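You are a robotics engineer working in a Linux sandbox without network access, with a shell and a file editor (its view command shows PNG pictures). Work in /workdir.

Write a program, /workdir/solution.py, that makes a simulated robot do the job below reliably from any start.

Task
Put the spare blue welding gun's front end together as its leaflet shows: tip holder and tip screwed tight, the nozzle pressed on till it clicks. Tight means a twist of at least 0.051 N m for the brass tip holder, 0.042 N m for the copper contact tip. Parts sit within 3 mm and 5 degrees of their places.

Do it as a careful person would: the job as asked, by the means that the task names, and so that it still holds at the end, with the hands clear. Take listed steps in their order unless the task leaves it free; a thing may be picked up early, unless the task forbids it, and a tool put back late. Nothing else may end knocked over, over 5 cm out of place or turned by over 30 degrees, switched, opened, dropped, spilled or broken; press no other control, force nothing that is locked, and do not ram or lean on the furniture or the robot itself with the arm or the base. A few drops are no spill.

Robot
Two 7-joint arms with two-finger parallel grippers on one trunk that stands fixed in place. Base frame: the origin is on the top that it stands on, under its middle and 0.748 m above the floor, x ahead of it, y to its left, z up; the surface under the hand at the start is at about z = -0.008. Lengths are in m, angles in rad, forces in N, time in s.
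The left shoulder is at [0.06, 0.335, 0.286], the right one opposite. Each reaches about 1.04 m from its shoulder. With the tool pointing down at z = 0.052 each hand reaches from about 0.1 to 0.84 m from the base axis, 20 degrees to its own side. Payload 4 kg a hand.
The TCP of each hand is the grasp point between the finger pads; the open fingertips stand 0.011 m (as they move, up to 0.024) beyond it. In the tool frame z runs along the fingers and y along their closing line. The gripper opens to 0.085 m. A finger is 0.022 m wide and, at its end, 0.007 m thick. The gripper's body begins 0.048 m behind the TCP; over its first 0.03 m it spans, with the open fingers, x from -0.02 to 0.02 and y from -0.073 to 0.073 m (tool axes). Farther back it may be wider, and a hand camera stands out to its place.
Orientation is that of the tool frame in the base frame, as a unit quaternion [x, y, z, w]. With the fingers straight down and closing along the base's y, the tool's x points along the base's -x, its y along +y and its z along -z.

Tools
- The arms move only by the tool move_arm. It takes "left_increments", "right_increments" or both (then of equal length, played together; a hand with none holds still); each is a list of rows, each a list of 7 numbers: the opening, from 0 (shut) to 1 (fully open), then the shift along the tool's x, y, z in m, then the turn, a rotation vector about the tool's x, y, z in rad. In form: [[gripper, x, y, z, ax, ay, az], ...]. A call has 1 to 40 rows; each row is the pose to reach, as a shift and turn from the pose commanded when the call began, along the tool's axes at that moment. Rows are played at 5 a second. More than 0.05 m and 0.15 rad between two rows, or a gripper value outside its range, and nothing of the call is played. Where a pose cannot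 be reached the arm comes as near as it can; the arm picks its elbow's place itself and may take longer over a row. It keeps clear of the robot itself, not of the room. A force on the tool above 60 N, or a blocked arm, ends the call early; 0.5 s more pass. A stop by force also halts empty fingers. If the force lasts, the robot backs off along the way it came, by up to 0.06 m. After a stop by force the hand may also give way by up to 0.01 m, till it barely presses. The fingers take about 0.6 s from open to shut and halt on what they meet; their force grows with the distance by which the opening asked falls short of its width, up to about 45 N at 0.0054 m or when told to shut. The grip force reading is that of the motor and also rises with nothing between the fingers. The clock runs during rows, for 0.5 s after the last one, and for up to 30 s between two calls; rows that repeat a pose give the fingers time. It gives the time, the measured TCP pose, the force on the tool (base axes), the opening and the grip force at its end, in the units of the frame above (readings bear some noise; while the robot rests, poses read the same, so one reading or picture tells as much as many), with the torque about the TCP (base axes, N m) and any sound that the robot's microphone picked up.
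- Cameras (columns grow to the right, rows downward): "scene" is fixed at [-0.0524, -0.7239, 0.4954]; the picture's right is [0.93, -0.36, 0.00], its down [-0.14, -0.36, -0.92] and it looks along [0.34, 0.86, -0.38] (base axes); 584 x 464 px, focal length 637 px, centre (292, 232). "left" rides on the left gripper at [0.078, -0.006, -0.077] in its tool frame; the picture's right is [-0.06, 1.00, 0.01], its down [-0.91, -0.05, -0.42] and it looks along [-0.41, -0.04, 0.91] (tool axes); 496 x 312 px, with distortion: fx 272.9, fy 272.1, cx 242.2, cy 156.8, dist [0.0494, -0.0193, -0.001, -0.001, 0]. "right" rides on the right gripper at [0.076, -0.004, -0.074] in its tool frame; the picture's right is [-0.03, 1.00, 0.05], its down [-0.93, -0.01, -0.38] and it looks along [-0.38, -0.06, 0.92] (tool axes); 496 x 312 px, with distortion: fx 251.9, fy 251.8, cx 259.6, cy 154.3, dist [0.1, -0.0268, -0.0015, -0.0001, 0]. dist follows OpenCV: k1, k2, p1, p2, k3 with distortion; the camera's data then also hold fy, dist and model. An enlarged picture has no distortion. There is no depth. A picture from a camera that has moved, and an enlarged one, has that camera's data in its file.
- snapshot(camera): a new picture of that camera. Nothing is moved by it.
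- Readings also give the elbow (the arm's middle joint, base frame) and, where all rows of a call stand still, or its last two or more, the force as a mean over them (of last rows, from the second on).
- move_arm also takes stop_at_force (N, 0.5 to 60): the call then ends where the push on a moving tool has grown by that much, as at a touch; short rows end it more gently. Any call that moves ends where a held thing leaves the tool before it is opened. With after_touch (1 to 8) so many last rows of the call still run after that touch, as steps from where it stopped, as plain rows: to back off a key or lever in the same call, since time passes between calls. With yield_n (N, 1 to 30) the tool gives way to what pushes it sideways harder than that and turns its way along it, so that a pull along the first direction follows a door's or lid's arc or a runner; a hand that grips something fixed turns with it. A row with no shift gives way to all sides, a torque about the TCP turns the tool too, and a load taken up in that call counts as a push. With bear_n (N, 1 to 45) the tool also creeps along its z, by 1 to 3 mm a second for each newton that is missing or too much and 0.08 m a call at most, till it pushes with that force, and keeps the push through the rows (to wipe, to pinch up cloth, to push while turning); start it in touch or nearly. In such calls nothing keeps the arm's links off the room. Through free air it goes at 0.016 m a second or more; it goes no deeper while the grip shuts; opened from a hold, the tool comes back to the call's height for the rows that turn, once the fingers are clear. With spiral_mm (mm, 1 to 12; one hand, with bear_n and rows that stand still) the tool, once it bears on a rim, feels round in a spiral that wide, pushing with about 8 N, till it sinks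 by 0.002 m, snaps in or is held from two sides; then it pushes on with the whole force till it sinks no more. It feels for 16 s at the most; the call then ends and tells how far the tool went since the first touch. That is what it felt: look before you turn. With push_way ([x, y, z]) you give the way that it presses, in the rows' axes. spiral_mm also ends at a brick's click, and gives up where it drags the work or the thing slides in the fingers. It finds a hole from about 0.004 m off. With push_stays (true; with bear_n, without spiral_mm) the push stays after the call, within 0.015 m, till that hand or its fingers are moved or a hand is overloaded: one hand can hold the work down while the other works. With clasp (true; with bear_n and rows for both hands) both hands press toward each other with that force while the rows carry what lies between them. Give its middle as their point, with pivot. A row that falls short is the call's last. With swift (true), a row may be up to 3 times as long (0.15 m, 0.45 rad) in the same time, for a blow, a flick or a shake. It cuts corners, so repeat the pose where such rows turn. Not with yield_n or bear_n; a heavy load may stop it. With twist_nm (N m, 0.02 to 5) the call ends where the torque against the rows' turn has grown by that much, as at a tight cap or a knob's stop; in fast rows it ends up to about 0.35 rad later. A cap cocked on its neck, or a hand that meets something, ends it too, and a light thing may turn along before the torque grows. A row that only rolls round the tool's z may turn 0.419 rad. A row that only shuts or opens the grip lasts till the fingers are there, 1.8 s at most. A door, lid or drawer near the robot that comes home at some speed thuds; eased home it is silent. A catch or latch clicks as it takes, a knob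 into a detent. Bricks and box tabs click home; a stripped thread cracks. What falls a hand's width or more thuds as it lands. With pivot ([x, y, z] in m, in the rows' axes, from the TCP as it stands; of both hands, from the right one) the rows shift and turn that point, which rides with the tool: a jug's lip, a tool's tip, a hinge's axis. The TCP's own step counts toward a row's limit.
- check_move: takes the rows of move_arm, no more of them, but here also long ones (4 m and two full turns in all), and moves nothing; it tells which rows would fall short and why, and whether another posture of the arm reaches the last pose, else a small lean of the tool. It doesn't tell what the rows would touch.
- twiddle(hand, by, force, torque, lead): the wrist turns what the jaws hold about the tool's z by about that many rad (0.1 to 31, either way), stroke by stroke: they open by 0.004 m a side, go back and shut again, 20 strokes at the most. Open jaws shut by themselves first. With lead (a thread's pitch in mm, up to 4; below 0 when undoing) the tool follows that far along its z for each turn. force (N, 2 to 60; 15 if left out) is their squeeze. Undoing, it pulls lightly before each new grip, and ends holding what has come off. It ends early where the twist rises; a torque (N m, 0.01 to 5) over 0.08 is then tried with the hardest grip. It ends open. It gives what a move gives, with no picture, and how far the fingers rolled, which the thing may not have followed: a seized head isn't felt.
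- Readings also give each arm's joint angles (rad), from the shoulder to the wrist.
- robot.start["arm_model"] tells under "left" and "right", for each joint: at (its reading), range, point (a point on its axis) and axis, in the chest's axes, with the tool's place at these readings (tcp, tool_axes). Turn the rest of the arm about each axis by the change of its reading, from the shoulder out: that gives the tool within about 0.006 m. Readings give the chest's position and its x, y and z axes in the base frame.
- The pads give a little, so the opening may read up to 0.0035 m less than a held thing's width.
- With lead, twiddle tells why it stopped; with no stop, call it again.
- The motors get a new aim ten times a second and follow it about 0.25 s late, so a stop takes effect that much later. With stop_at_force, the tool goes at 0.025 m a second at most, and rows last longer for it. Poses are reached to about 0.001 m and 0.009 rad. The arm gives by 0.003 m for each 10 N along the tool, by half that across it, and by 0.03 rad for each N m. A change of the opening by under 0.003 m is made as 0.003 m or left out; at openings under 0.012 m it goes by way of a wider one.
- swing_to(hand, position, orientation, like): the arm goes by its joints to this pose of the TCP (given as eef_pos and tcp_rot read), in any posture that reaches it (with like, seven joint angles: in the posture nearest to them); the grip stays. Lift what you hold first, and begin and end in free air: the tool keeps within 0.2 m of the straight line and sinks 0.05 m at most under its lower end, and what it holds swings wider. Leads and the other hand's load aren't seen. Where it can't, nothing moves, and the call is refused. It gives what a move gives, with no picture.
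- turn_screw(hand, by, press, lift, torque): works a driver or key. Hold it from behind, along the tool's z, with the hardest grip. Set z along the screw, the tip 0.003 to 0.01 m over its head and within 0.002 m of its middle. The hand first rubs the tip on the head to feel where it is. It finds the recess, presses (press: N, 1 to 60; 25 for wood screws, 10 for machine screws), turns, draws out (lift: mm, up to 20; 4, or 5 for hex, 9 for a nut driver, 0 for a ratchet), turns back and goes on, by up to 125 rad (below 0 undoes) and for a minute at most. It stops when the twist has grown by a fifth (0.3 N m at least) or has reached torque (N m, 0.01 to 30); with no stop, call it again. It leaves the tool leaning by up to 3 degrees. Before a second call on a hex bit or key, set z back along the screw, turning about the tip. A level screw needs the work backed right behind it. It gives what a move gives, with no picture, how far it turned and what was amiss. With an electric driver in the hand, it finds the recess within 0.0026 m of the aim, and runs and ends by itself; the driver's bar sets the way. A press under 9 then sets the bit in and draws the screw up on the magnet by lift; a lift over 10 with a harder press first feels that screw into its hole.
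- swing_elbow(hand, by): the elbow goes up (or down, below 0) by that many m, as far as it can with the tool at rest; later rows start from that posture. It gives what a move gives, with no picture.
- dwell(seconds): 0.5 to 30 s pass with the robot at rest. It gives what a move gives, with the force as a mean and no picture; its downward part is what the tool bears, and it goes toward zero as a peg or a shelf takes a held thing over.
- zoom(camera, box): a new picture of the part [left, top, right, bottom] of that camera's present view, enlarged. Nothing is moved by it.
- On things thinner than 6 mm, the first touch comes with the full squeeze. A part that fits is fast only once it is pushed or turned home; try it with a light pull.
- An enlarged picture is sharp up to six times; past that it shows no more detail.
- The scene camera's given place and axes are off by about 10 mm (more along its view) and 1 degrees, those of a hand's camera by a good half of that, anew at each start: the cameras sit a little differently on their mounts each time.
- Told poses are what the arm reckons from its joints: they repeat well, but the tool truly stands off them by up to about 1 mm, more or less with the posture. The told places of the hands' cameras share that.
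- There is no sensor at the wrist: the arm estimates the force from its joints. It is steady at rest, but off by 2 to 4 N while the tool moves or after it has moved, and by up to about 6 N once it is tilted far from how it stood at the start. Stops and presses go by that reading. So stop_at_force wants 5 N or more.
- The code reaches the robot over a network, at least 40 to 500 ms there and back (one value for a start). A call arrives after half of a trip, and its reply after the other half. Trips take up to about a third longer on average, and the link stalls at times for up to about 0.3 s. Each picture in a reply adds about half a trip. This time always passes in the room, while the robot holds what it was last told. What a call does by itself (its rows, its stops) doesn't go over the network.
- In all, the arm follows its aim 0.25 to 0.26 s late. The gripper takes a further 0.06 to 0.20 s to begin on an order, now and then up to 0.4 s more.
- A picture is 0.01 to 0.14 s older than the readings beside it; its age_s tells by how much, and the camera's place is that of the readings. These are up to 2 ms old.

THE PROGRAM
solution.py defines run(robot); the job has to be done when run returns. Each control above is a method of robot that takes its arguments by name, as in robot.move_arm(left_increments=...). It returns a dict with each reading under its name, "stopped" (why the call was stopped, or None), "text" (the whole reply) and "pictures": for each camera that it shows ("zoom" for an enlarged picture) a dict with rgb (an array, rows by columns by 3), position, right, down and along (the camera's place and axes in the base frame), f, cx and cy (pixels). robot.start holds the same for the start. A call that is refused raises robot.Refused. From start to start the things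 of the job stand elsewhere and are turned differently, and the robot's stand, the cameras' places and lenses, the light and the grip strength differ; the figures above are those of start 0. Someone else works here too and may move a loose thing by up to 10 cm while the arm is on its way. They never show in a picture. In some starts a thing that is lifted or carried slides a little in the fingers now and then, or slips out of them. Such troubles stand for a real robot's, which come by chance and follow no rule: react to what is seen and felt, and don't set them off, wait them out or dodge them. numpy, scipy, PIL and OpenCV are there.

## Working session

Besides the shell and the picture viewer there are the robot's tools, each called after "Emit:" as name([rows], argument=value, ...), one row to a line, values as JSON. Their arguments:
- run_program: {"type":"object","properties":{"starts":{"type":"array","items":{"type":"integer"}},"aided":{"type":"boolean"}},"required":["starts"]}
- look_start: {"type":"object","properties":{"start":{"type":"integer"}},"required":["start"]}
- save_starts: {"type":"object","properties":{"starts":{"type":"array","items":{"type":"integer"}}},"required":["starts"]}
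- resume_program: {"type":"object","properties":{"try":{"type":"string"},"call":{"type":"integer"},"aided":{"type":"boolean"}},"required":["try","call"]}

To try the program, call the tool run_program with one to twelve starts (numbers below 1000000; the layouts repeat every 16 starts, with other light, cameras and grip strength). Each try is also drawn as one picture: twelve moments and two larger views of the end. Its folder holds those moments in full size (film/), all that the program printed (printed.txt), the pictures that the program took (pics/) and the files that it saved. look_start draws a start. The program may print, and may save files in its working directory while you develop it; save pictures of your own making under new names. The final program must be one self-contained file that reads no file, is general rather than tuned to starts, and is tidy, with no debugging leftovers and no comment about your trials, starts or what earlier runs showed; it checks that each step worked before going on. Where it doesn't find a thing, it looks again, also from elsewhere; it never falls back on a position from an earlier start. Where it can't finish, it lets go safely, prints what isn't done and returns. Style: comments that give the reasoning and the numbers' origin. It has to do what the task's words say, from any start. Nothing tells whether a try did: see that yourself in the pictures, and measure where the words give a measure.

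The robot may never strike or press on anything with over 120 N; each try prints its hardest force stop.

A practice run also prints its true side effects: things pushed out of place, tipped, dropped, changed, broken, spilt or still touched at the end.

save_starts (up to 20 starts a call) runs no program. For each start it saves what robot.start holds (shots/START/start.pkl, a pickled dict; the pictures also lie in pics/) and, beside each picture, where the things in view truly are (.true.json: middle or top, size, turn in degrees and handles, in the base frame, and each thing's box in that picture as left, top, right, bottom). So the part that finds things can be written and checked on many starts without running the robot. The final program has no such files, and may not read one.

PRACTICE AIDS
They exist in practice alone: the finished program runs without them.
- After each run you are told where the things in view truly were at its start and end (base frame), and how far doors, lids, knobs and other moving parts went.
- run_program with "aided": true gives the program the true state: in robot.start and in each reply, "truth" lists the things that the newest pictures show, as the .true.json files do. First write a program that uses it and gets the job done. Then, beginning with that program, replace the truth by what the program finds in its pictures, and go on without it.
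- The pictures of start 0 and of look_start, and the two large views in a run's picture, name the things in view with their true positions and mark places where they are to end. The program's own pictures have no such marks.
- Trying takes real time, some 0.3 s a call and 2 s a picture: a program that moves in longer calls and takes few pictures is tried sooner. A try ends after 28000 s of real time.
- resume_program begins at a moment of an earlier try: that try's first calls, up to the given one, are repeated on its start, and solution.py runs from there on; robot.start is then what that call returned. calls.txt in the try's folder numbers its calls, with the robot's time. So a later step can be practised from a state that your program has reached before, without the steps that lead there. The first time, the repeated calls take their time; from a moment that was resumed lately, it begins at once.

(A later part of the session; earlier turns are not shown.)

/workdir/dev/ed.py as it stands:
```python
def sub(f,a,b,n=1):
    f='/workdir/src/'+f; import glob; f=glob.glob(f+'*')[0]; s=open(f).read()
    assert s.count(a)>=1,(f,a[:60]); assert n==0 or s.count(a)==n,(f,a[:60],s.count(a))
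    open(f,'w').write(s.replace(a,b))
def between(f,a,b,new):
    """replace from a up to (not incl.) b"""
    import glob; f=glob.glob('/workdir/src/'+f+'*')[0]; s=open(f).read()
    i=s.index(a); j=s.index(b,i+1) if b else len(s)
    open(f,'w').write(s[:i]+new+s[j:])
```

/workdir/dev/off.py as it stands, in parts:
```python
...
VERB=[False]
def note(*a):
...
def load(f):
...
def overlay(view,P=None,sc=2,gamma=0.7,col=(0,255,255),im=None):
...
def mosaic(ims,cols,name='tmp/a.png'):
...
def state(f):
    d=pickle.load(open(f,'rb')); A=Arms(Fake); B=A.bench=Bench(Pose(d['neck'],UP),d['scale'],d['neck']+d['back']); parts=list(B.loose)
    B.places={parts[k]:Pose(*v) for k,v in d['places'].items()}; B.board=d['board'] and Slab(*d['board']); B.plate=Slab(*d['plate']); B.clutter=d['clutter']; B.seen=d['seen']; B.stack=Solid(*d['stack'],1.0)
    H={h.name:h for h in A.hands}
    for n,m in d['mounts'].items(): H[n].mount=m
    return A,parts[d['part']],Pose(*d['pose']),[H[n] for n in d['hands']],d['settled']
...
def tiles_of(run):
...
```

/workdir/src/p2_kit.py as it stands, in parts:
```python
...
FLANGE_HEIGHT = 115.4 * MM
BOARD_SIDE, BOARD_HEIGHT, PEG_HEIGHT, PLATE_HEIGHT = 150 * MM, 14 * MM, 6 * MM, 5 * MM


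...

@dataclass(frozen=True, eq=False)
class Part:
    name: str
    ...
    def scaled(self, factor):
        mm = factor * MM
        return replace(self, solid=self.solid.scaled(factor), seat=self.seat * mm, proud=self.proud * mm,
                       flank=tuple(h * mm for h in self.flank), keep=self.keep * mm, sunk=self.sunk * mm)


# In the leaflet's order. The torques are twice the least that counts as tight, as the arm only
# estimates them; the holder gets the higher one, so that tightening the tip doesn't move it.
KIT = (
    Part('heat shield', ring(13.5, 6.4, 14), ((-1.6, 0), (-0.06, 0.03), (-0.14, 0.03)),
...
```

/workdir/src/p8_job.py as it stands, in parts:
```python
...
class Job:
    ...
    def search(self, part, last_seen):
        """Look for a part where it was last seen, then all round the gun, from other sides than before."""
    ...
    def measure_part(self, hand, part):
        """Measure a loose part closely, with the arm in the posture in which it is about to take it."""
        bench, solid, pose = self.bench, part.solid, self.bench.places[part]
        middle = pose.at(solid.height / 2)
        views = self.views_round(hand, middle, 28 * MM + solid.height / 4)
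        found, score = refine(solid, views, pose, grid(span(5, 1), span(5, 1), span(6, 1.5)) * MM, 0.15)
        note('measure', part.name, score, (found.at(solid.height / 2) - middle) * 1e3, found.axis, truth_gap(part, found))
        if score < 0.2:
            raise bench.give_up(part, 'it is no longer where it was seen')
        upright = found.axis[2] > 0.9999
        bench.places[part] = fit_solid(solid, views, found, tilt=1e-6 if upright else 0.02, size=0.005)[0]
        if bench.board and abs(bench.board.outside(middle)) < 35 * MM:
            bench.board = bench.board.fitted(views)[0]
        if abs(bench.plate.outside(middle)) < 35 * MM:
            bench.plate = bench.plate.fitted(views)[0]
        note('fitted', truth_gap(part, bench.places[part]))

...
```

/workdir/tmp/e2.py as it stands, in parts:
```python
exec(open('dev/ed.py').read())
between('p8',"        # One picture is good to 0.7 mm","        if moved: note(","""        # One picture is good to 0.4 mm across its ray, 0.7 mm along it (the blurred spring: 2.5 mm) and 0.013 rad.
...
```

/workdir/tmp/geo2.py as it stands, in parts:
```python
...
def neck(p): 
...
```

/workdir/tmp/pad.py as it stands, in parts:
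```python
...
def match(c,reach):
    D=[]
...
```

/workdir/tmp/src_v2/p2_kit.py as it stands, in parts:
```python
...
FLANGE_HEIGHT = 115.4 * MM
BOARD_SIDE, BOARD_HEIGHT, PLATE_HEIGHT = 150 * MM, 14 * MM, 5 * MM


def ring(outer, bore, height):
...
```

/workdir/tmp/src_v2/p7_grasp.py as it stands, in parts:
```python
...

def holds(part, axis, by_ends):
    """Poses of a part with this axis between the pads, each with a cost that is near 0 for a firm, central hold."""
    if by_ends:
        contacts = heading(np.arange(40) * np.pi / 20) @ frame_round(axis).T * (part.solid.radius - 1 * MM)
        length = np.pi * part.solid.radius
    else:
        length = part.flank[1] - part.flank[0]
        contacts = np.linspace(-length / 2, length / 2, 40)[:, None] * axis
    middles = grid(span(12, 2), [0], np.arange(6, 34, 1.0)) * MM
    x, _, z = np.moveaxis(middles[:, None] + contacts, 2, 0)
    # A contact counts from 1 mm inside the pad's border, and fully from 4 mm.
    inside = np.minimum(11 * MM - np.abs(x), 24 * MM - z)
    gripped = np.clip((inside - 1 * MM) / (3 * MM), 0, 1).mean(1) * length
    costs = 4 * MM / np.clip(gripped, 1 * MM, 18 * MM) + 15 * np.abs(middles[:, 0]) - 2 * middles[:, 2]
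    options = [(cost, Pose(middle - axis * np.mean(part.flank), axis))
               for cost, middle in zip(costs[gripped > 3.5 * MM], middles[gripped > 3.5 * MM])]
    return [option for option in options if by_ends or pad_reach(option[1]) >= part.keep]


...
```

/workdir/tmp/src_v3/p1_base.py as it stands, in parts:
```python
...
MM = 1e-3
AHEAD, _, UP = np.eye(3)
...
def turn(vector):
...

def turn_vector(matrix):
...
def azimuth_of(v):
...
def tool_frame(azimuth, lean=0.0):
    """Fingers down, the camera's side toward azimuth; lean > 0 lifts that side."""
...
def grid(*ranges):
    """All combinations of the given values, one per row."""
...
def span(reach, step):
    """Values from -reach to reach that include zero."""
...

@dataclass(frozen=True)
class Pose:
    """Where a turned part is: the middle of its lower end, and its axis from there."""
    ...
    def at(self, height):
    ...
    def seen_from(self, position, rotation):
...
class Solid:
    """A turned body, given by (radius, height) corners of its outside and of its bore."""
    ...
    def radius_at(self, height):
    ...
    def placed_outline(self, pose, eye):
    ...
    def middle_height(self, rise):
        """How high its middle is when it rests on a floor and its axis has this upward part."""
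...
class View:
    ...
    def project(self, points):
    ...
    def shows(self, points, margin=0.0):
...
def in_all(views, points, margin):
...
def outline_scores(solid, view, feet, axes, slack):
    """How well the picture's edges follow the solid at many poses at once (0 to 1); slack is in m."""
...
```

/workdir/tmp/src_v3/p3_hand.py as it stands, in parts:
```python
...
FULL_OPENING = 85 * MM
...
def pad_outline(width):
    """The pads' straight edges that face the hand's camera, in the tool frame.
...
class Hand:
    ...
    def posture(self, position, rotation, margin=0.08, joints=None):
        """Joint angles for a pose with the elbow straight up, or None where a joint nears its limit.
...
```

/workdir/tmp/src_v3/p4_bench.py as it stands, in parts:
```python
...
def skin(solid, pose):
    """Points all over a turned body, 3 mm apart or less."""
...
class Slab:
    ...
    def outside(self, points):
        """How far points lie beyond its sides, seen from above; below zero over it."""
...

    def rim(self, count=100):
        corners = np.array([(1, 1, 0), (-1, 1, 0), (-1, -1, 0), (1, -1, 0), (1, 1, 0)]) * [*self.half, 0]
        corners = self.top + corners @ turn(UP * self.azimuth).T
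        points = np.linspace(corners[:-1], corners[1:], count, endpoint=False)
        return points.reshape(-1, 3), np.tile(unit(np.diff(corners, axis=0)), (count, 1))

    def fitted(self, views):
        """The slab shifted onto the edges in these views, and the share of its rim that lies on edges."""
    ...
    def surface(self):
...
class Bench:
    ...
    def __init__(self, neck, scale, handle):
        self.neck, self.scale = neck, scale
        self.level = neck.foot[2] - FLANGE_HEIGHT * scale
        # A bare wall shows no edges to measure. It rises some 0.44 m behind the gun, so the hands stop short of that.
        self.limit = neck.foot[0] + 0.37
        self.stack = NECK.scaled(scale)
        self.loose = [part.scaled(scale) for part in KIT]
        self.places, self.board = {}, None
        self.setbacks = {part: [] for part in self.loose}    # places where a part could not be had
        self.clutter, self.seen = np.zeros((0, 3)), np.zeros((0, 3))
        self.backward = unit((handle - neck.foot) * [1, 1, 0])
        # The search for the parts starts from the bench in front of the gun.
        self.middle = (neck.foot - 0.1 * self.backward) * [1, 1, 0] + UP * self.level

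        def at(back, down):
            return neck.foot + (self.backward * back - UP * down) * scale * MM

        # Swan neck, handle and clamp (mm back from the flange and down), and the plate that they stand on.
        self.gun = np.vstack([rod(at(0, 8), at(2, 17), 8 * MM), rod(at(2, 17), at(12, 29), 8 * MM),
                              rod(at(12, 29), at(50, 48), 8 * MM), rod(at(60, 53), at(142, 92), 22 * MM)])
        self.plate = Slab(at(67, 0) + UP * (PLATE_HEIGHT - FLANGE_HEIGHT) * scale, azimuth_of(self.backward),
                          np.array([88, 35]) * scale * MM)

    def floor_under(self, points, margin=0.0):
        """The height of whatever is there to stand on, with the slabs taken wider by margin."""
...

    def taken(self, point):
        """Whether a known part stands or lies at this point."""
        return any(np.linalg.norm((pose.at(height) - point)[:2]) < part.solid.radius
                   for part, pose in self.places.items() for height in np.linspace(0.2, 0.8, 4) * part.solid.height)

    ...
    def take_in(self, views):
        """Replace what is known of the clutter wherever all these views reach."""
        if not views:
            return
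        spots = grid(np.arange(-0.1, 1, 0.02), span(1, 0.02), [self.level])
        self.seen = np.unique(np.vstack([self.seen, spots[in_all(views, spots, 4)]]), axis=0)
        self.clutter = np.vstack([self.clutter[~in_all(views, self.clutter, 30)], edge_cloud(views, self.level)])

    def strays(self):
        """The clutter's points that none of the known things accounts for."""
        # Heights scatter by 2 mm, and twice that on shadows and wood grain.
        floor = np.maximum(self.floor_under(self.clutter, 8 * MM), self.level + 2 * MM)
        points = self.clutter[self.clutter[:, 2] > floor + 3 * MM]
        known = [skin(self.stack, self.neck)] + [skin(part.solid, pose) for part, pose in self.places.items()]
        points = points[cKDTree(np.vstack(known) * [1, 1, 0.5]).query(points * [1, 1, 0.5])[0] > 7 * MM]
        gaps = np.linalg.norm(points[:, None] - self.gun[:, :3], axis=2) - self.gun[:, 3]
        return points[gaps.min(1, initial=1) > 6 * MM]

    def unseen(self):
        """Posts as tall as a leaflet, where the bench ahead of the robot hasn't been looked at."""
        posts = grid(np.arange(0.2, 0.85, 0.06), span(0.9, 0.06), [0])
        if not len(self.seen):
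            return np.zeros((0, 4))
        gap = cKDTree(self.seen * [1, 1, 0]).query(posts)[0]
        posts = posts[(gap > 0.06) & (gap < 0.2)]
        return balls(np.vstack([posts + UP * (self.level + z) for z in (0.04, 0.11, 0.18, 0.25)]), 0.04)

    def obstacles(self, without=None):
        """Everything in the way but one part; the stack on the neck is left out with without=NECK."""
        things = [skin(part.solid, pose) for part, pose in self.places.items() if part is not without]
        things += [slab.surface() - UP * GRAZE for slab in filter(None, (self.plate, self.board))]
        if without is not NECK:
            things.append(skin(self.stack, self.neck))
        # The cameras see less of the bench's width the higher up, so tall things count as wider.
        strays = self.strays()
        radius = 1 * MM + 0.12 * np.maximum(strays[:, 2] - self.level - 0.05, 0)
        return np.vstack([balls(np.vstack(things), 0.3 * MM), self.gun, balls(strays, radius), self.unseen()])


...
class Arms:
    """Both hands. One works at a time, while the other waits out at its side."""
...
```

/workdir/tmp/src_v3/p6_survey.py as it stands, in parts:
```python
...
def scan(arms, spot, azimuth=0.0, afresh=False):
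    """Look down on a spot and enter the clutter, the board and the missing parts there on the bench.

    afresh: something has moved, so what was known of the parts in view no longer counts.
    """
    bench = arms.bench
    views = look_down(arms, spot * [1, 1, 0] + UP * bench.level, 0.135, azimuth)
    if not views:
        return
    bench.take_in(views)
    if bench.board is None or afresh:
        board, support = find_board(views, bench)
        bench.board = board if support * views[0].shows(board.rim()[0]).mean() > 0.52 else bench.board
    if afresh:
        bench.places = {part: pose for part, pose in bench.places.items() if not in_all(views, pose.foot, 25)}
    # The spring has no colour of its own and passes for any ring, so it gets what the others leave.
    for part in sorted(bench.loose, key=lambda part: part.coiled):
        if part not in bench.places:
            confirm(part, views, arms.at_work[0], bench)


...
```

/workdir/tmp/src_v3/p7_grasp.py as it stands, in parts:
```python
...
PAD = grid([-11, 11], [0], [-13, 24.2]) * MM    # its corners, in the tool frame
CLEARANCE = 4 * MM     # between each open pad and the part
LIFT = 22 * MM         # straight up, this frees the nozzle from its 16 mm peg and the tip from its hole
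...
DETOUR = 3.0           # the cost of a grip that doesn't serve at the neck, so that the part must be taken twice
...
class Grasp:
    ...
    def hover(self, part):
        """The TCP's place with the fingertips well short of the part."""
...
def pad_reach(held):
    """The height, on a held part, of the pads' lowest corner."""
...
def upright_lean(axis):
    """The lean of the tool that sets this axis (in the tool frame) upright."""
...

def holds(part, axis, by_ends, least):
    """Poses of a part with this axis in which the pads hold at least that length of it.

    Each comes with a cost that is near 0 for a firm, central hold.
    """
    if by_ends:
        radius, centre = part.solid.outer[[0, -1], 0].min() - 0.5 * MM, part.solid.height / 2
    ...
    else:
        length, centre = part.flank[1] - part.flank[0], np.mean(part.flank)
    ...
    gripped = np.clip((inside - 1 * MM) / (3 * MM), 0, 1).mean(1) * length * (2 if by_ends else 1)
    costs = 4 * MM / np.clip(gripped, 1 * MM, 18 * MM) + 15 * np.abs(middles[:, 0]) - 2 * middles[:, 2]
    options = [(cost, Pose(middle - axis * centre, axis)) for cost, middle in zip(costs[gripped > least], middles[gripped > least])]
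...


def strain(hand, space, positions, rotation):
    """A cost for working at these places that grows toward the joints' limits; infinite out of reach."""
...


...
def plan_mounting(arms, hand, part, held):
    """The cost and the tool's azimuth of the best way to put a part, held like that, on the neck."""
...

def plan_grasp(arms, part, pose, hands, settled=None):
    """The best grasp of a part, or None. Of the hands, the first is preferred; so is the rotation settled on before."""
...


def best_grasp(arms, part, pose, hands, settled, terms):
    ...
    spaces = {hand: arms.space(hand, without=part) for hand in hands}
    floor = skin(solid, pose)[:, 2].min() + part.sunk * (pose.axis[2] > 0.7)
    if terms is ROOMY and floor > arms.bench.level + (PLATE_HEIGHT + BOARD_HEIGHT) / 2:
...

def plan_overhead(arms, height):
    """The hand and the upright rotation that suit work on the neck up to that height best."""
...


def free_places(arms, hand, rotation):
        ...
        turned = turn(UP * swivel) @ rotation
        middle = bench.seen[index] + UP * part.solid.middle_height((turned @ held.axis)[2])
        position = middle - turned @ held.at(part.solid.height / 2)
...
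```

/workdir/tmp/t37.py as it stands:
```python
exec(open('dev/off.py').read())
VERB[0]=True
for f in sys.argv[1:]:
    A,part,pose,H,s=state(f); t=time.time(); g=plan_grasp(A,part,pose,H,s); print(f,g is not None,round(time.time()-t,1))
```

View /workdir/tmp/a.png

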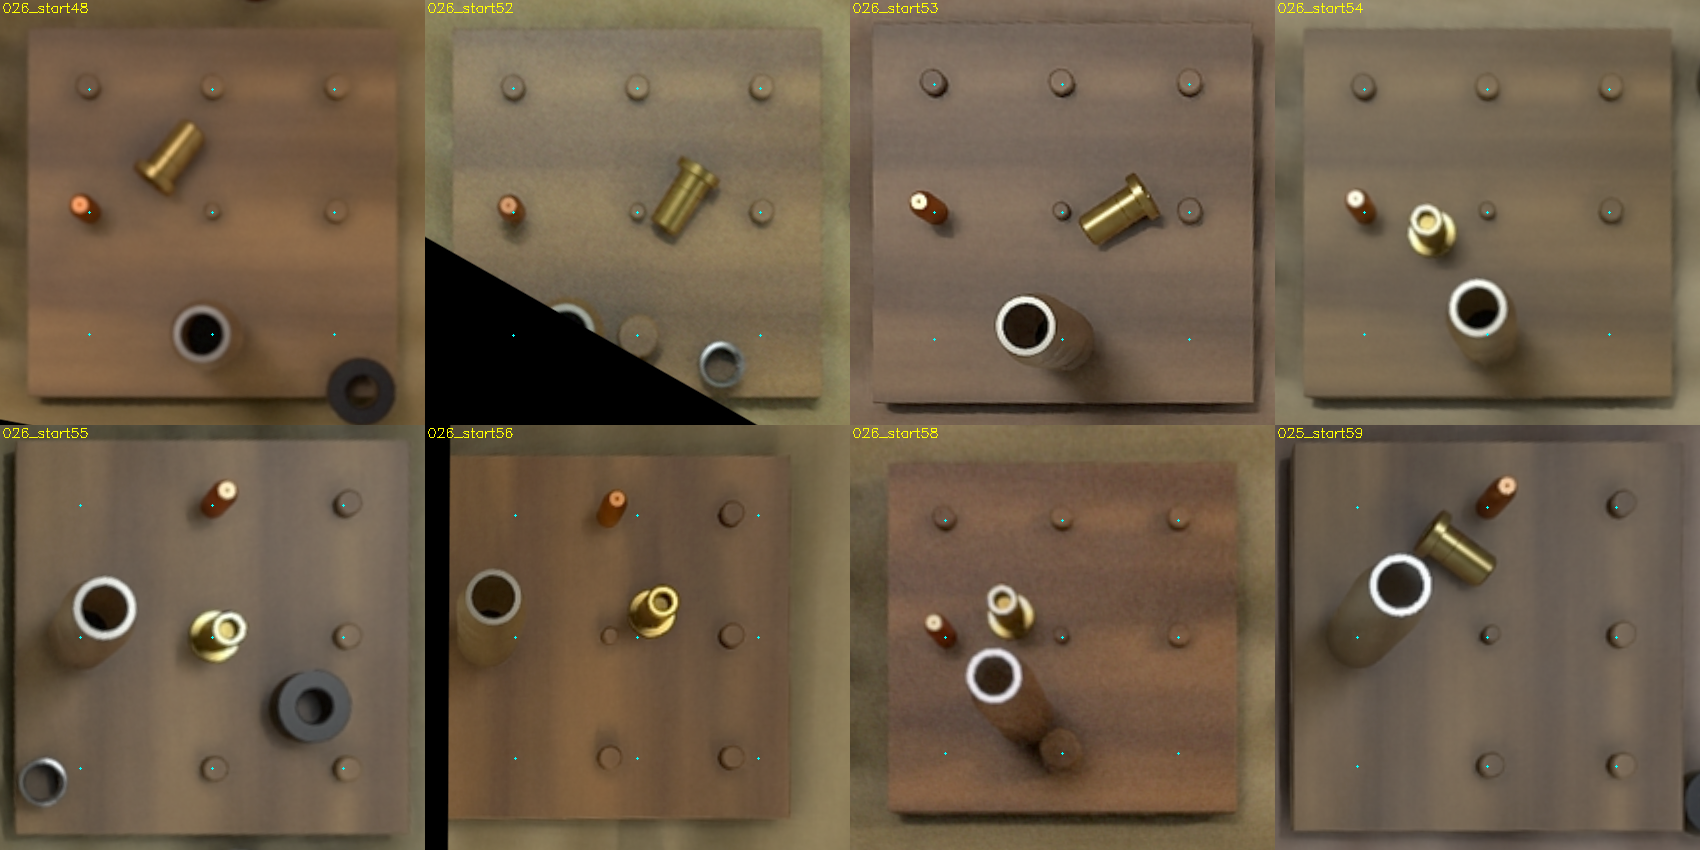

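```bash
cd /workdir && cat > tmp/e3.py <<'EOF'
exec(open('dev/ed.py').read())
sub('p2',"BOARD_SIDE, BOARD_HEIGHT, PEG_HEIGHT, PLATE_HEIGHT = 150 * MM, 14 * MM, 6 * MM, 5 * MM\n",
"""BOARD_SIDE, BOARD_HEIGHT, PLATE_HEIGHT = 150 * MM, 14 * MM, 5 * MM
PEG, MIDDLE_PEG, PEG_PITCH = Solid([(5, 0), (5, 6)]), Solid([(3.4, 0), (3.4, 6)]), 50 * MM
""")
sub('p4',"""    def rim(self, count=100):""","""    def shifted(self, shift):
        return replace(self, top=self.top + shift)

    def rim(self, count=100):""")
sub('p4',"""        self.places, self.board = {}, None
""","""        self.places, self.board = {}, None
        self.peg_solids = [peg.scaled(scale) for peg in (MIDDLE_PEG, PEG)]
""")
sub('p4',"""    def taken(self, point):""","""    def rebase(self, part):
        \"\"\"Take the floors' heights from a part just measured, since the arm's own error changes with its posture.\"\"\"
        pose = self.places[part]
        rise = UP * (part.floor(pose) - self.floor_under(pose.at(part.solid.height / 2)))
        if abs(self.level + rise[2] + FLANGE_HEIGHT * self.scale - self.neck.foot[2]) < 4 * MM:
            self.level, self.clutter = self.level + rise[2], self.clutter + rise
            self.plate, self.board = self.plate.shifted(rise), self.board and self.board.shifted(rise)

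    def pegs(self):
        \"\"\"Solid and pose of the board's pegs, three by three, but for those that a part stands on.\"\"\"
        sites = grid(span(1, 1), span(1, 1), [0]) * PEG_PITCH * self.scale if self.board else ()
        pegs = [(self.peg_solids[bool(site.any())], Pose(self.board.top + turn(UP * self.board.azimuth) @ site, UP))
                for site in sites]
        return [(solid, pose) for solid, pose in pegs if not self.taken(pose.foot)]

    def fit_pegs(self, views, reach, step):
        \"\"\"Shift the board till its pegs lie on those in the views: a part may lie right against one.\"\"\"
        shifts = grid(span(reach, step), span(reach, step), [0])
        scores = sum(np.mean([outline_scores(solid, view, pose.foot + shifts, UP, step / 2) for view in views], 0)
                     for solid, pose in self.pegs())
        note('pegs', scores.max(), shifts[scores.argmax()] * 1e3)
        if scores.max() > 0.2:
            self.board = self.board.shifted(shifts[scores.argmax()])

    def taken(self, point):""")
sub('p4',"""        gaps = np.linalg.norm(points[:, None] - self.gun[:, :3], axis=2) - self.gun[:, 3]
""","""        for solid, pose in self.pegs():
            points = points[np.linalg.norm(points - pose.foot, axis=1) > solid.height + 5 * MM]
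        gaps = np.linalg.norm(points[:, None] - self.gun[:, :3], axis=2) - self.gun[:, 3]
""")
sub('p4',"""        things += [slab.surface()""","""        things += [skin(*peg) for peg in self.pegs()]
        things += [slab.surface()""")
sub('p4',"""        spots = grid(np.arange(-0.1, 1, 0.02), span(1, 0.02), [self.level])
        self.seen = np.unique(np.vstack([self.seen, spots[in_all(views, spots, 4)]]), axis=0)""",
"""        spots = grid(np.arange(-0.1, 1, 0.02), span(1, 0.02), [0])
        self.seen = np.unique(np.vstack([self.seen, spots[in_all(views, spots + UP * self.level, 4)]]), axis=0)""")
sub('p4',"cKDTree(self.seen * [1, 1, 0])","cKDTree(self.seen)")
sub('p7',"middle = bench.seen[index] + UP * part.solid.middle_height((turned @ held.axis)[2])","middle = bench.seen[index] + UP * (bench.level + part.solid.middle_height((turned @ held.axis)[2]))")
sub('p2',"""                       flank=tuple(h * mm for h in self.flank), keep=self.keep * mm, sunk=self.sunk * mm)
""","""                       flank=tuple(h * mm for h in self.flank), keep=self.keep * mm, sunk=self.sunk * mm)

    def floor(self, pose):
        \"\"\"The height of what it rests on in this pose.\"\"\"
        return skin(self.solid, pose)[:, 2].min() + self.sunk * (pose.axis[2] > 0.7)
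""")
between('p7',"    floor = skin(solid, pose)","    ways_up","    floor = part.floor(pose)\n")
sub('p6',"""        bench.board = board if support * views[0].shows(board.rim()[0]).mean() > 0.52 else bench.board
""","""        if support * views[0].shows(board.rim()[0]).mean() > 0.52:
            bench.board = board
            bench.fit_pegs(views, 20 * MM, 0.8 * MM)
""")
sub('p8',"""        if bench.board and abs(bench.board.outside(middle)) < 35 * MM:
            bench.board = bench.board.fitted(views)[0]
""","""        bench.rebase(part)
        if bench.board and bench.board.outside(middle) < 35 * MM:
            bench.board = bench.board.fitted(views)[0]
            bench.fit_pegs(views, 3 * MM, 0.4 * MM)
""")
EOF
python3 tmp/e3.py; sed -i "s/B.seen=d\['seen'\]/B.seen=d['seen']*[1,1,0]/" dev/off.py; cat > tmp/t45.py <<'EOF'
exec(open('dev/off.py').read())
VERB[0]=True; ims=[]
for run in sys.argv[1:]:
    L=open(f'runs/{run}/log.txt').read().split('\n'); vs=[]; T=tiles_of(run)[:3]; done=0
    for l in L:
        m=re.search(r'views_round<measure_part v(\d+)',l)
        if m: vs.append(int(m.group(1)))
        m=re.match(r'  # plan (\d+)',l)
        if m:
            if vs:
                A,part,pose,H,s=state(f'runs/{run}/g{int(m.group(1)):02d}.pkl'); B=A.bench
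                if part.name=='tip holder' and not done:
                    done=1; V=[load(f'runs/{run}/v{n:03d}.pkl') for n in vs[-3:]]; print(run,m.group(1))
                    t=min(T,key=lambda t:np.linalg.norm(t[0].project(B.board.top)-t[0].size/2)); t0=time.time(); B.fit_pegs(t,.02,.0008); l0=B.level; B.rebase(part); B.fit_pegs(V,.003,.0004); print('rise',round((B.level-l0)*1e3,1),round(time.time()-t0,1))
                    g=plan_grasp(A,part,pose,H)
                    ims.append(overlay(V[-1],np.vstack([s_.placed_outline(p,V[-1].position)[0] for s_,p in B.pegs()]+([g.position+pad_outline(g.opening)[0]@g.rotation.T] if g else [])),sc=1))
            vs=[]
mosaic(ims,3)
EOF
python3 tmp/t45.py 026_start48 026_start52 026_start53 026_start54 026_start55 026_start56 026_start58 025_start59 026_start60
```

```text
026_start48 9
  # pegs 1.1445 [ 0.8 -0.8  0. ]
  # pegs 0.8307 [-2.   0.4  0. ]
rise -1.5 0.4
  # grasp tip holder left cost 1.6613 room 0.6591  w 0.0125 az -0.5648 lean 0.3142 mid [ 5.6844  0.     22.3164] True
026_start52 9
  # pegs 1.6219 [2.4 0.8 0. ]
  # pegs 1.5101 [-3.2 -1.2  0. ]
rise 0.4 0.4
  # grasp tip holder left cost 6.1005 room 0.3579  w 0.0276 az 1.4415 lean 0.8378 mid [-6.  0. 26.] False
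026_start54 8
  # pegs 1.4765 [3.2 0.8 0. ]
  # pegs 0.7643 [-2.8 -0.4  0. ]
rise 0.6 0.4
  # grasp tip holder right cost 0.3035 room 0.9647  w 0.0126 az 0.9738 lean 0.0 mid [-0.     -0.     19.7168] True
026_start55 8
  # pegs 1.2979 [-0.8 -0.8  0. ]
  # pegs 0.8364 [1.6 0.  0. ]
rise 0.7 0.3
  # grasp tip holder left cost 0.3038 room 1.0  w 0.0134 az 0.1394 lean 0.0 mid [-0.     -0.     16.8379] True
026_start56 8
  # pegs 1.3193 [1.6 0.8 0. ]
  # pegs 0.9524 [-2.8 -2.   0. ]
rise -1.4 0.4
  # grasp tip holder right cost 0.5131 room 0.922  w 0.0124 az 1.309 lean 0.1396 mid [ 3.7634  0.     21.6836] True
026_start58 8
  # pegs 0.9951 [0.8 0.8 0. ]
  # pegs 0.8957 [ 2.  -1.6  0. ]
rise 1.3 0.4
  # grasp tip holder right cost 0.5729 room 0.9519  w 0.0119 az -0.409 lean 0.1396 mid [ 5.7736 -0.     20.6107] True
025_start59 18
  # pegs 1.2062 [-1.6  0.   0. ]
  # pegs 0.6043 [1.2 0.4 0. ]
rise -1.2 0.4
  # grasp tip holder left cost 0.7827 room 1.0  w 0.0132 az -0.5956 lean 0.1396 mid [ 3.8067  0.     20.0512] True
026_start60 8
  # pegs 1.0023 [-4.8  0.   0. ]
  # pegs 0.1542 [-1.2  0.   0. ]
rise 2.6 0.4
  # grasp tip holder left cost 0.4252 room 0.9535  w 0.0138 az -0.7854 lean 0.0 mid [ 0.      0.     16.8903] True
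```

View /workdir/tmp/a.png

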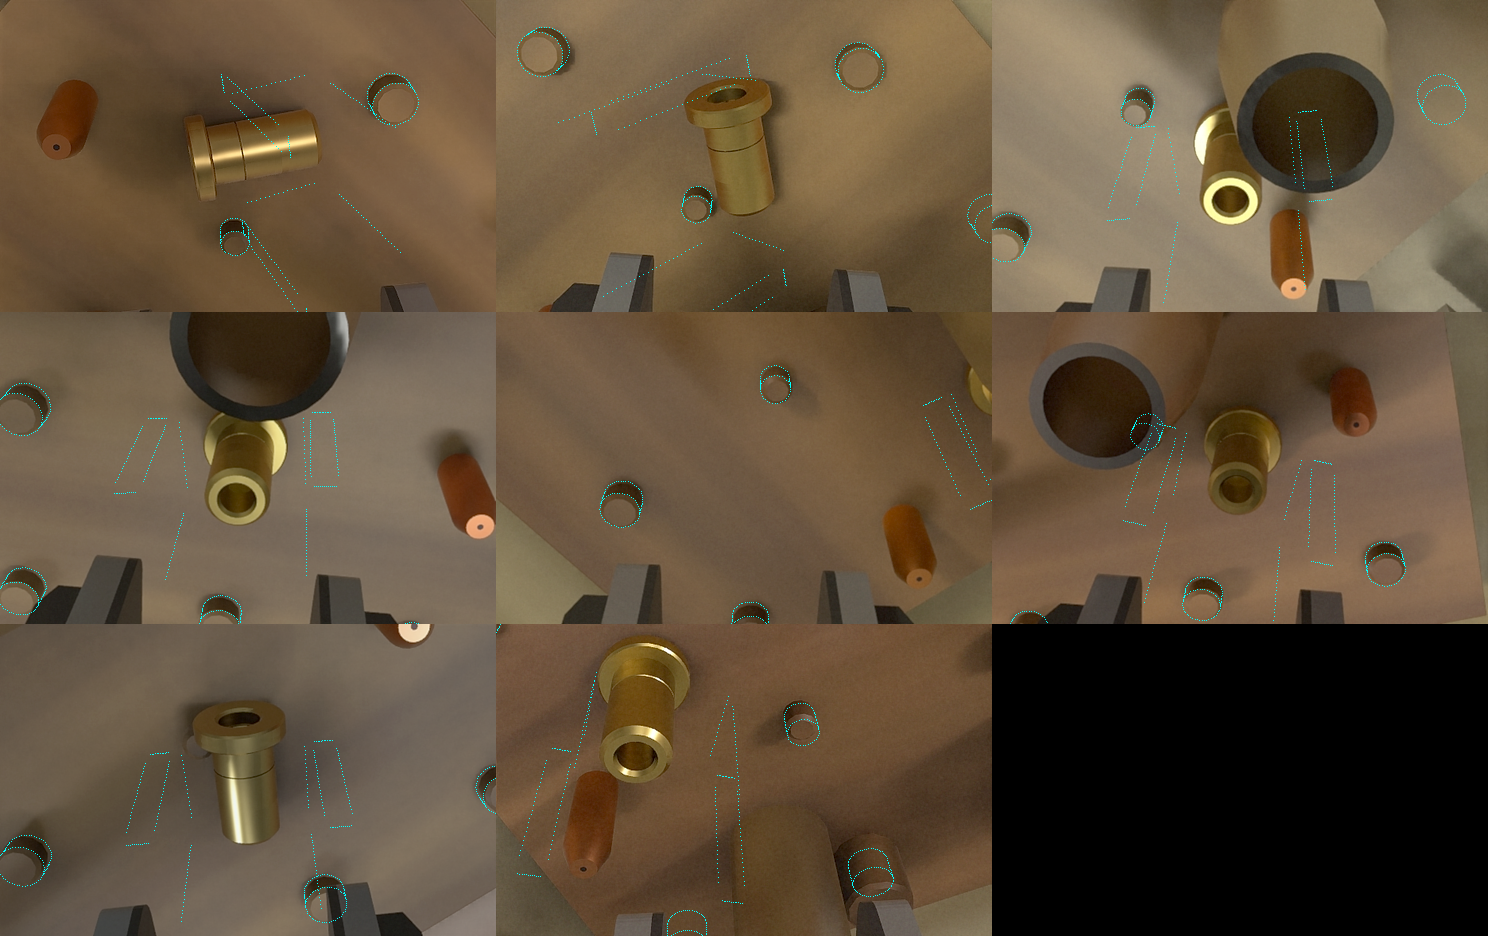

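```bash
cd /workdir && cat > tmp/e4.py <<'EOF'
exec(open('dev/ed.py').read())
sub('p4',"""        return [(solid, pose) for solid, pose in pegs if not self.taken(pose.foot)]
""","""        feet = [pose.foot for pose in self.places.values() if pose.axis[2] > 0.7]
        return [peg for peg in pegs if all(np.linalg.norm((peg[1].foot - foot)[:2]) > 6 * MM for foot in feet)]
""")
sub('p8',"bench.fit_pegs(views, 3 * MM, 0.4 * MM)","bench.fit_pegs(views, 8 * MM, 0.4 * MM)")
EOF
python3 tmp/e4.py; sed -i "s/g=plan_grasp(A,part,pose,H)/g=plan_grasp(A,part,pose,H); d=pickle.load(open(f'runs\/{run}\/g{int(m.group(1)):02d}.pkl','rb')); d['board']=(B.board.top,B.board.azimuth,B.board.half); pickle.dump(d,open(f'tmp\/g{run}.pkl','wb'))/" tmp/t45.py; python3 tmp/t45.py 026_start52 025_start53 025_start59 026_start60 025_start48; python3 tmp/t31.py tmp/g026_start52.pkl | cut -c1-190; python3 tmp/t30.py tmp/g026_start52.pkl tmp/g025_start53.pkl tmp/g025_start59.pkl
```

```text
026_start52 9
  # pegs 1.6219 [2.4 0.8 0. ]
  # pegs 1.5101 [-3.2 -1.2  0. ]
rise 0.4 0.4
  # grasp tip holder left cost 6.1005 room 0.3579  w 0.0276 az 1.4415 lean 0.8378 mid [-6.  0. 26.] False
025_start59 18
  # pegs 1.4527 [-1.6  0.   0. ]
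  # pegs 0.5586 [1.2 0.4 0. ]
rise -1.2 0.4
  # grasp tip holder left cost 1.1979 room 0.7771  w 0.0132 az -0.5956 lean 0.1396 mid [11.8067  0.     20.0512] True
026_start60 8
  # pegs 1.0023 [-4.8  0.   0. ]
  # pegs 0.1542 [-1.2  0.   0. ]
rise 2.6 0.4
  # grasp tip holder left cost 0.4252 room 0.9535  w 0.0138 az -0.7854 lean 0.0 mid [ 0.      0.     16.8903] True
tmp/g026_start52.pkl
0.39 right True 83 58 inf 2.77 [2.  2.  2.  1.8 0.6 0.9 0.4 1.  2.  1.5 2.  1.5] lift 1.0
0.39 left True 83 58 inf 2.77 [2.  2.  2.  1.8 0.6 0.9 0.4 1.  2.  1.5 2.  1.5] lift 1.0
0.31 right True 83 48 inf 0.57 [1.6 0.7 2.  0.6 0.9 0.7 0.3 1.1 2.  2.  2.  2. ] lift 0.58
0.31 left True 83 48 0.33 0.57 [1.6 0.7 2.  0.6 0.9 0.7 0.3 1.1 2.  2.  2.  2. ] lift 0.58
0.13 right True 263 -44 inf 0.42 [0.1 1.3 0.3 2.  1.1 0.7 0.1 0.9 2.  2.  0.6 1.6] lift 0.43
0.31 left True 83 48 0.33 0.57 [1.6 0.7 2.  0.6 0.9 0.7 0.3 1.1 2.  2.  2.  2. ] lift 0.58
0.13 left True 263 -44 0.06 0.42 [0.1 1.3 0.3 2.  1.1 0.7 0.1 0.9 2.  2.  1.  1.6] lift 0.43
-0.02 right True 83 0 0.05 0.72 [ 0.4  0.8  0.6  2.   2.   0.7 -0.  -0.   1.9  2.   2.   1. ] lift -0.02
-0.02 right True 83 8 0.12 0.72 [ 0.1  0.1  0.6  1.5  1.9  0.6 -0.  -0.   2.   2.   2.   1.3] lift -0.02
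-0.02 right True 83 -8 0.05 1.12 [ 0.5  0.9  0.5  2.   2.   0.8 -0.  -0.   1.4  2.   2.   0.9] lift 0.06Traceback (most recent call last):
  File "/workdir/tmp/t30.py", line 15, in <module>
    A,part,pose,H,_=state(f); ims.append(closemap(A,part,pose,H[0])); cv2.putText(ims[-1],f[5:]+part.name,(3,12),0,.45,(0,0,0),1)
                    ~~~~~^^^
  File "<string>", line 40, in state
FileNotFoundError: [Errno 2] No such file or directory: 'tmp/g025_start53.pkl'
```

View /workdir/tmp/a.png

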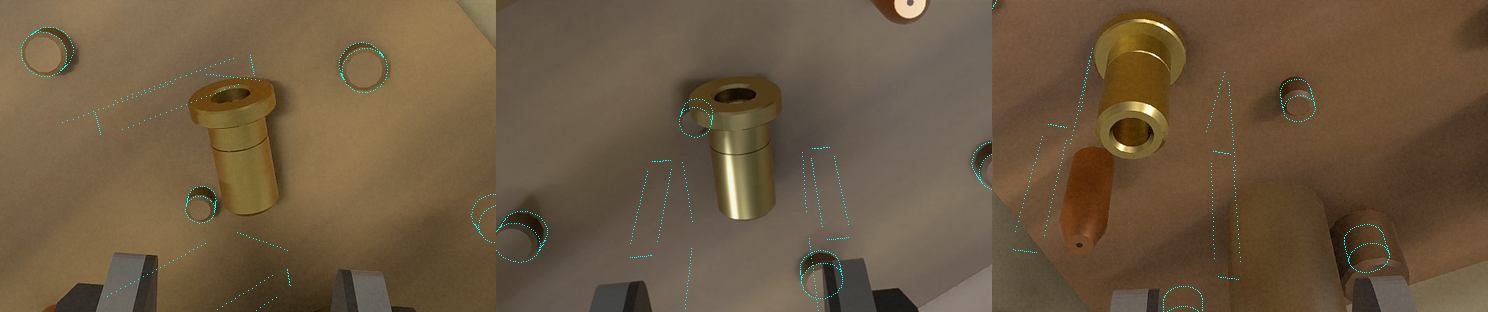

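```bash
cd /workdir; python3 tmp/t30.py tmp/g026_start52.pkl tmp/g025_start59.pkl; sed -n '520,640p' runs/026_start52/log.txt | grep -v "zoom\|views_round\|look_down\|travel<" | cut -c1-210
```

```text
  # measure tip holder 0.5596 [2.  0.4 0.3] [ 0.9819 -0.1378 -0.13  ] gap [0.8 0.4 0.6] tilt 97
  # fitted gap [0.7 0.3 1. ] tilt 97
  # grasp tip holder left cost 5.2489 room 0.3992 TIGHT w 0.0276 az 1.4442 lean 0.8378 mid [-2. -0. 25.] False
  # plan 15 True 3.5259
438 774.1 move_ l pick_up<fit  [287.8, -80.5, 71.8] F [-2.9, 0.2, -2.9] w 33.6  
439 777.3 move_ l pick_up<fit {'stop_at_force': 10.0} [292.8, -43.8, 38.2] F [-4.2, 0.4, -1.4] w 33.6  
440 779.5 move_ l pick_up<fit  [292.9, -43.8, 38.5] F [-4.6, 0.4, -0.8] w 28.0  
  # hold tip holder 0.3516 0.3521 [ 0.8966  0.     -0.5645] 0.0 down [-0.7411  0.0005  0.6714] toolgap [ 0.9  0.  -0.5] tilt 96
442 781.6 move_ l pick_up<fit  [292.6, -43.9, 59.9] F [-1.9, -0.5, -2.4] w 28.0  
  # grasp tip holder left cost 0.9591 room 1.0  w 0.0126 az -1.6974 lean 0.1396 mid [ 5.7066 -0.     19.2399] True
  # plan 16 True 2.004
447 809.3 move_ l lower<set_down {'stop_at_force': 10.0} [196.8, -102.3, 24.7] F [-1.9, -1.8, -1.7] w 28.0  
448 811.5 move_ l release<set_down  [196.9, -102.3, 24.6] F [-1.7, -1.8, -1.7] w 37.9  
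449 813.4 move_ l release<set_down  [197.3, -102.0, 66.6] F [-4.1, -0.9, -1.4] w 37.9  
  # grasp tip holder left cost 0.9591 room 1.0  w 0.0126 az -1.6974 lean 0.1396 mid [ 5.7066 -0.     19.2399] True
  # plan 17 True 2.0666
  # measure tip holder 0.5919 [-0.4 -0.6 -1.2] [ 0.1005  0.9864 -0.13  ] gap [0.6 0.4 0.7] tilt 97
  # fitted gap [0.5 0.5 0.7] tilt 97
  # grasp tip holder left cost 0.866 room 1.0  w 0.0126 az -1.673 lean 0.1396 mid [ 3.7228 -0.     20.0443] True
  # plan 18 True 0.8682
461 836.0 move_ l pick_up<fit  [180.6, -87.3, 74.3] F [-1.6, -2.5, -0.9] w 26.7  
462 839.1 move_ l pick_up<fit {'stop_at_force': 10.0} [179.7, -94.4, 24.9] F [-1.2, -0.9, -1.4] w 26.7  
463 841.5 move_ l pick_up<fit  [179.8, -94.5, 25.1] F [-1.2, -1.6, -1.4] w 12.7  
  # hold tip holder 0.5839 0.5839 [-0.6927 -0.      0.7281] -0.0 down [-0.1399  0.0003  0.9902] toolgap [-0.5 -0.1 -0.8] tilt 97
465 843.7 move_ l pick_up<fit  [180.3, -94.3, 47.3] F [-2.1, -1.5, -3.8] w 12.7  
  # neck 0.313 0.3951 [ 0.6  0.6 -1. ] [ 0.5479  0.6201 -1.2318]
  # hold tip holder 0.5747 0.5732 [0.1973 0.     0.1535] 0.015 down [ 0.9997 -0.0027  0.0246] toolgap [ 0.5 -0.1 -1.3] tilt 1
477 862.9 move_ l put_on_neck<fit  [263.5, 113.6, 185.4] F [-2.4, -0.6, -2.4] w 12.7  
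478 864.6 move_ l put_on_neck<fit  [241.7, 76.7, 185.6] F [-4.3, -1.1, -3.1] w 12.7  
479 866.6 move_ l lower<put_on_neck {'stop_at_force': 10.0} [242.4, 76.6, 172.6] F [-0.2, -1.8, 3.0] w 12.7  
  # lowered tip holder short 0.0976 gap [ 0.5  1.3 -0.1] tilt 0
480 868.7 move_ l release<put_on_neck  [242.2, 76.3, 171.6] F [-1.6, -0.4, -1.3] w 23.2  
481 870.5 move_ l release<put_on_neck  [242.1, 76.5, 202.0] F [-1.1, 0.1, -1.5] w 23.2  
484 876.7 move_ l find_on_neck<drive_home  [231.6, 58.4, 227.1] F [-3.5, 0.4, -2.0] w 50.0  
  # on neck tip holder 0.5076 0.199 excess 6.0 [0. 0. 1.] gap [ 0.7 -0.1  1.9] tilt 0
491 885.0 move_ l drive_home<fit  [232.1, 57.8, 216.8] F [-1.7, 0.0, -0.3] w 26.0  
492 887.6 move_ l lower<drive_home {'stop_at_force': 10.0} [232.2, 57.8, 190.4] F [-2.9, 0.6, -2.0] w 26.0  
493 950.8 twidd l screw<drive_home {'by': 31, 'lead': 1.25, 'torque': 0.11} [232.5, 59.0, 188.2] F [-2.9, -2.7, -0.8] w 19.6  {'fingers rolled': 16.755, 'strokes': 6}
494 1002.2 twidd l screw<drive_home {'by': 31, 'lead': 1.25, 'torque': 0.11} [232.6, 58.7, 186.5] F [-2.7, -2.5, -0.1] w 19.2 the twist at the wrist rose to the torque asked for {'fingers rolled': 8.884, 'strok
495 1004.5 move_ l release<drive_home  [232.6, 58.7, 186.4] F [-2.6, -2.5, -0.1] w 29.3  
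496 1006.3 move_ l release<drive_home  [231.9, 58.6, 224.3] F [-2.0, -1.6, -1.5] w 29.3  
  # TROUBLE tip holder the arm finds no way there
  # TROUBLE tip holder the arm finds no way there
  # TROUBLE tip holder the arm finds no way there
  # TROUBLE tip holder the arm finds no way there
  # TROUBLE tip holder the arm finds no way there
  # TROUBLE tip holder the arm finds no way there
  # TROUBLE tip holder the arm finds no way there
```

View /workdir/tmp/a.png

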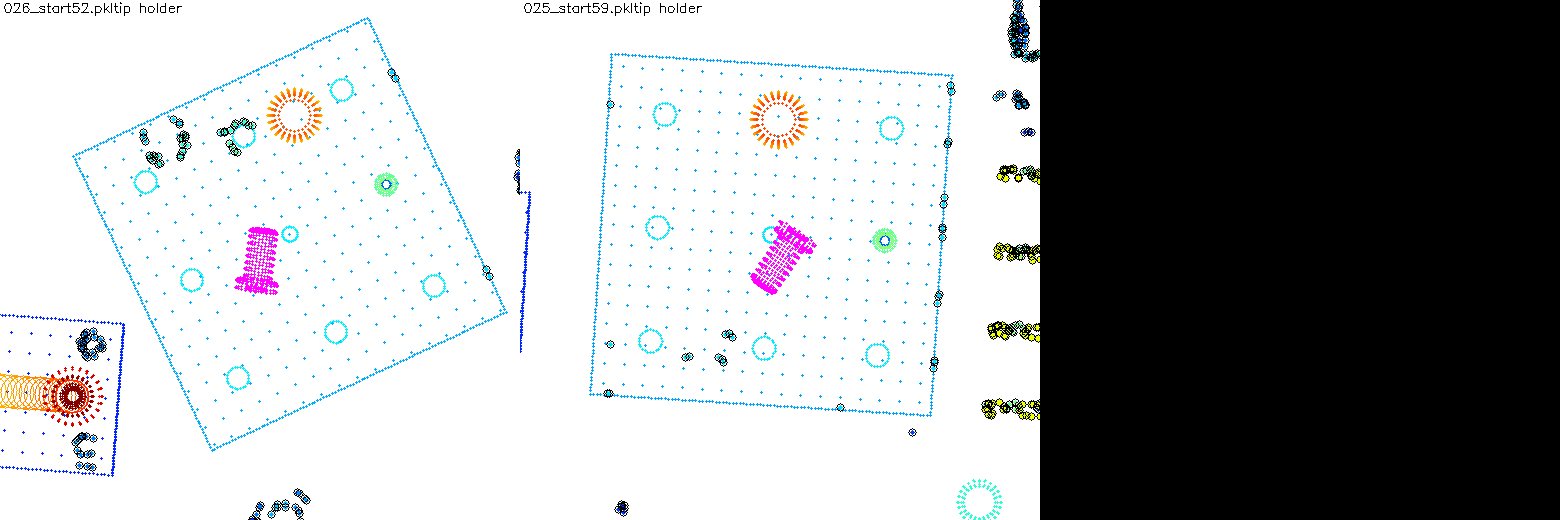

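```bash
cd /workdir && cat > tmp/e5.py <<'EOF'
exec(open('dev/ed.py').read())
between('p7',"@dataclass(frozen=True)\nclass Terms","@dataclass(frozen=True, eq=False)\nclass Grasp","")
sub('p7','''def holds(part, axis, by_ends, least):
    """Poses of a part with this axis in which the pads hold at least that length of it.

    Each comes with a cost that is near 0 for a firm, central hold.
    """''','''def holds(part, axis, by_ends):
    """Poses of a part with this axis between the pads, each with a cost that is near 0 for a firm, central hold."""''')
between('p7',"    costs = 4 * MM / np.clip","def strain","""    costs = 4 * MM / np.clip(gripped, 1 * MM, 18 * MM) + 1.5 * (gripped < 2.3 * MM)
    costs += 15 * np.abs(middles[:, 0]) - 2 * middles[:, 2]
    options = [(costs[k], Pose(middles[k] - axis * centre, axis)) for k in np.flatnonzero(gripped > 1.2 * MM)]
    return [option for option in options if by_ends or pad_reach(option[1]) >= part.keep]


def crowding(room):
    \"\"\"The cost of having only this share of the room wished; it rises steeply where the hand may brush something.\"\"\"
    return 2.5 * (1 - room) ** 2 + 8 * max(0.3 - room, 0) if room > 0.03 else np.inf


""")
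between('p7',"def plan_grasp","def plan_overhead",'''def grasp_options(part, pose, hands, settled):
    """Ways to grip a part, whatever stands round it: a cost, the firmest grasp of that kind, and the TCP's place."""
    solid, floor = part.solid, part.floor(pose)
    ways_up = [pose, Pose(pose.at(solid.height), -pose.axis)][:1 + (part.reversible and pose.axis[2] < 0.7)]
    azimuths = azimuth_of(pose.axis) + np.arange(24) * np.pi / 12
    for azimuth, lean, way in product(azimuths, np.radians([0, 8, -8, 18, -18, 28, -28, 38, -38, 48, 58]), ways_up):
        rotation = tool_frame(azimuth, lean)
        axis = way.axis @ rotation
        along, across = abs(axis[1]), np.hypot(axis[0], axis[2])
        by_ends = along > 0.96 and solid.height < FULL_OPENING / 2
        skew = across if by_ends else along
        grips = [(cost, way.foot - rotation @ held.foot) for cost, held in (holds(part, axis, by_ends) if skew < 0.3 else ())]
        grips = [(cost, position) for cost, position in grips if position[2] + (PAD @ rotation[2]).min() > floor]
        width = solid.height if by_ends else 2 * solid.radius_at(np.mean(part.flank))
        for (rank, hand), clearance in product(enumerate(hands if grips else ()), (CLEARANCE, CLEARANCE / 2)):
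            opening = 2 * solid.radius * across + solid.height * along + 2 * clearance
            grasp = Grasp(hand, min(grips, key=lambda grip: grip[0])[1], rotation, way, width, opening, not by_ends)
            base = 0.15 * rank + 0.25 * abs(lean) + 2 * skew + 0.6 * (clearance < CLEARANCE)
            if settled is not None and (rank or np.linalg.norm(turn_vector(settled.T @ rotation)) > 0.13):
                base += 0.4
            for cost, position in grips:
                yield base + cost, grasp, position


def plan_grasp(arms, part, pose, hands, settled=None):
    """The best grasp of a part, or None. Of the hands, the first is preferred; so is the rotation settled on before."""
    spaces = {hand: arms.space(hand, without=part) for hand in hands}
    mountings, efforts, least, best = {}, {}, np.inf, None
    # The costs that take long to work out are added only for options that may still win.
    for cost, grasp, position in sorted(grasp_options(part, pose, hands, settled), key=lambda option: option[0]):
        if cost >= least:
            break
        hand, rotation, space = grasp.hand, grasp.rotation, spaces[grasp.hand]
        if grasp not in efforts:
            held = grasp.pose.seen_from(grasp.position, rotation)
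            key = hand, round(upright_lean(held.axis) / 0.1), grasp.direct
            if key not in mountings:
                mountings[key] = min(plan_mounting(arms, hand, part, held)[0], DETOUR) if grasp.direct else DETOUR
            efforts[grasp] = mountings[key], strain(hand, space, [grasp.position, grasp.hover(part)], rotation)
        cost += sum(efforts[grasp])
        boxes, room = hand.boxes(grasp.opening, grasp.width) if cost < least else None, 1.0
        for place in (position, position + UP * LIFT):
            if cost + crowding(room) < least:
                room = min(room, space.room(boxes, place, rotation))
        if cost + crowding(room) < least:
            least, best = cost + crowding(room), replace(grasp, position=position, direct=efforts[grasp][0] < DETOUR)
            noted = room
    if best: note('grasp', part.name, best.hand.name, 'cost', least, 'room', noted, 'w', best.width, best.opening, 'az', azimuth_of(best.rotation[:, 0]), 'lean', np.arcsin(best.rotation[2, 0]), 'mid', (pose.at(part.solid.height / 2) - best.position) @ best.rotation * 1e3, best.direct)
    return best


''')
EOF
python3 tmp/e5.py; python3 tmp/t37.py tmp/g026_start52.pkl tmp/g025_start59.pkl runs/026_start48/g09.pkl runs/026_start54/g0[1358].pkl; python3 - <<'EOF'
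exec(open('/workdir/dev/off.py').read())
A=Arms(Fake); print(A.hands[0].limits.T)
EOF
grep -n "^49[3-6]" runs/026_start52/calls.txt | cut -c1-300
```

```text
  # grasp tip holder left cost 6.4021 room 0.2858 w 0.0276 0.0376 az 1.4415 lean 0.8378 mid [-6.  0. 25.] False
tmp/g026_start52.pkl True 4.3
  # grasp tip holder left cost 1.1979 room 0.7771 w 0.0132 0.0276 az -0.5956 lean 0.1396 mid [11.8067  0.     20.0512] True
tmp/g025_start59.pkl True 1.8
  # grasp tip holder left cost 2.1529 room 0.6893 w 0.0125 0.0266 az 2.5768 lean -0.1396 mid [-3.7137  0.     21.0191] True
runs/026_start48/g09.pkl True 1.8
  # grasp heat shield right cost 1.1922 room 0.6991 w 0.0265 0.0345 az 1.8326 lean 0.3142 mid [-4. -0. 22.] True
runs/026_start54/g01.pkl True 4.8
  # grasp insulator right cost 1.4321 room 0.8349 w 0.0186 0.0266 az 1.309 lean 0.0 mid [ 0.  0. 24.] True
runs/026_start54/g03.pkl True 4.7
  # grasp spring right cost 0.4412 room 1.0 w 0.0171 0.0251 az 1.0472 lean 0.0 mid [ 0.  0. 18.] True
runs/026_start54/g05.pkl True 0.6
  # grasp tip holder right cost 0.3109 room 1.0 w 0.0126 0.0266 az 0.712 lean 0.0 mid [-0.      0.     19.7168] True
runs/026_start54/g08.pkl True 0.7
[[-3.0543 -2.1991 -3.0543  0.0349 -3.0543 -2.042  -3.0543]
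 [ 3.0543  2.1991  3.0543  2.5307  3.0543  2.042   3.0543]]
493:493 950.8 s twiddle
494:494 1002.2 s twiddle
495:495 1004.5 s move_arm
496:496 1006.3 s move_arm
```

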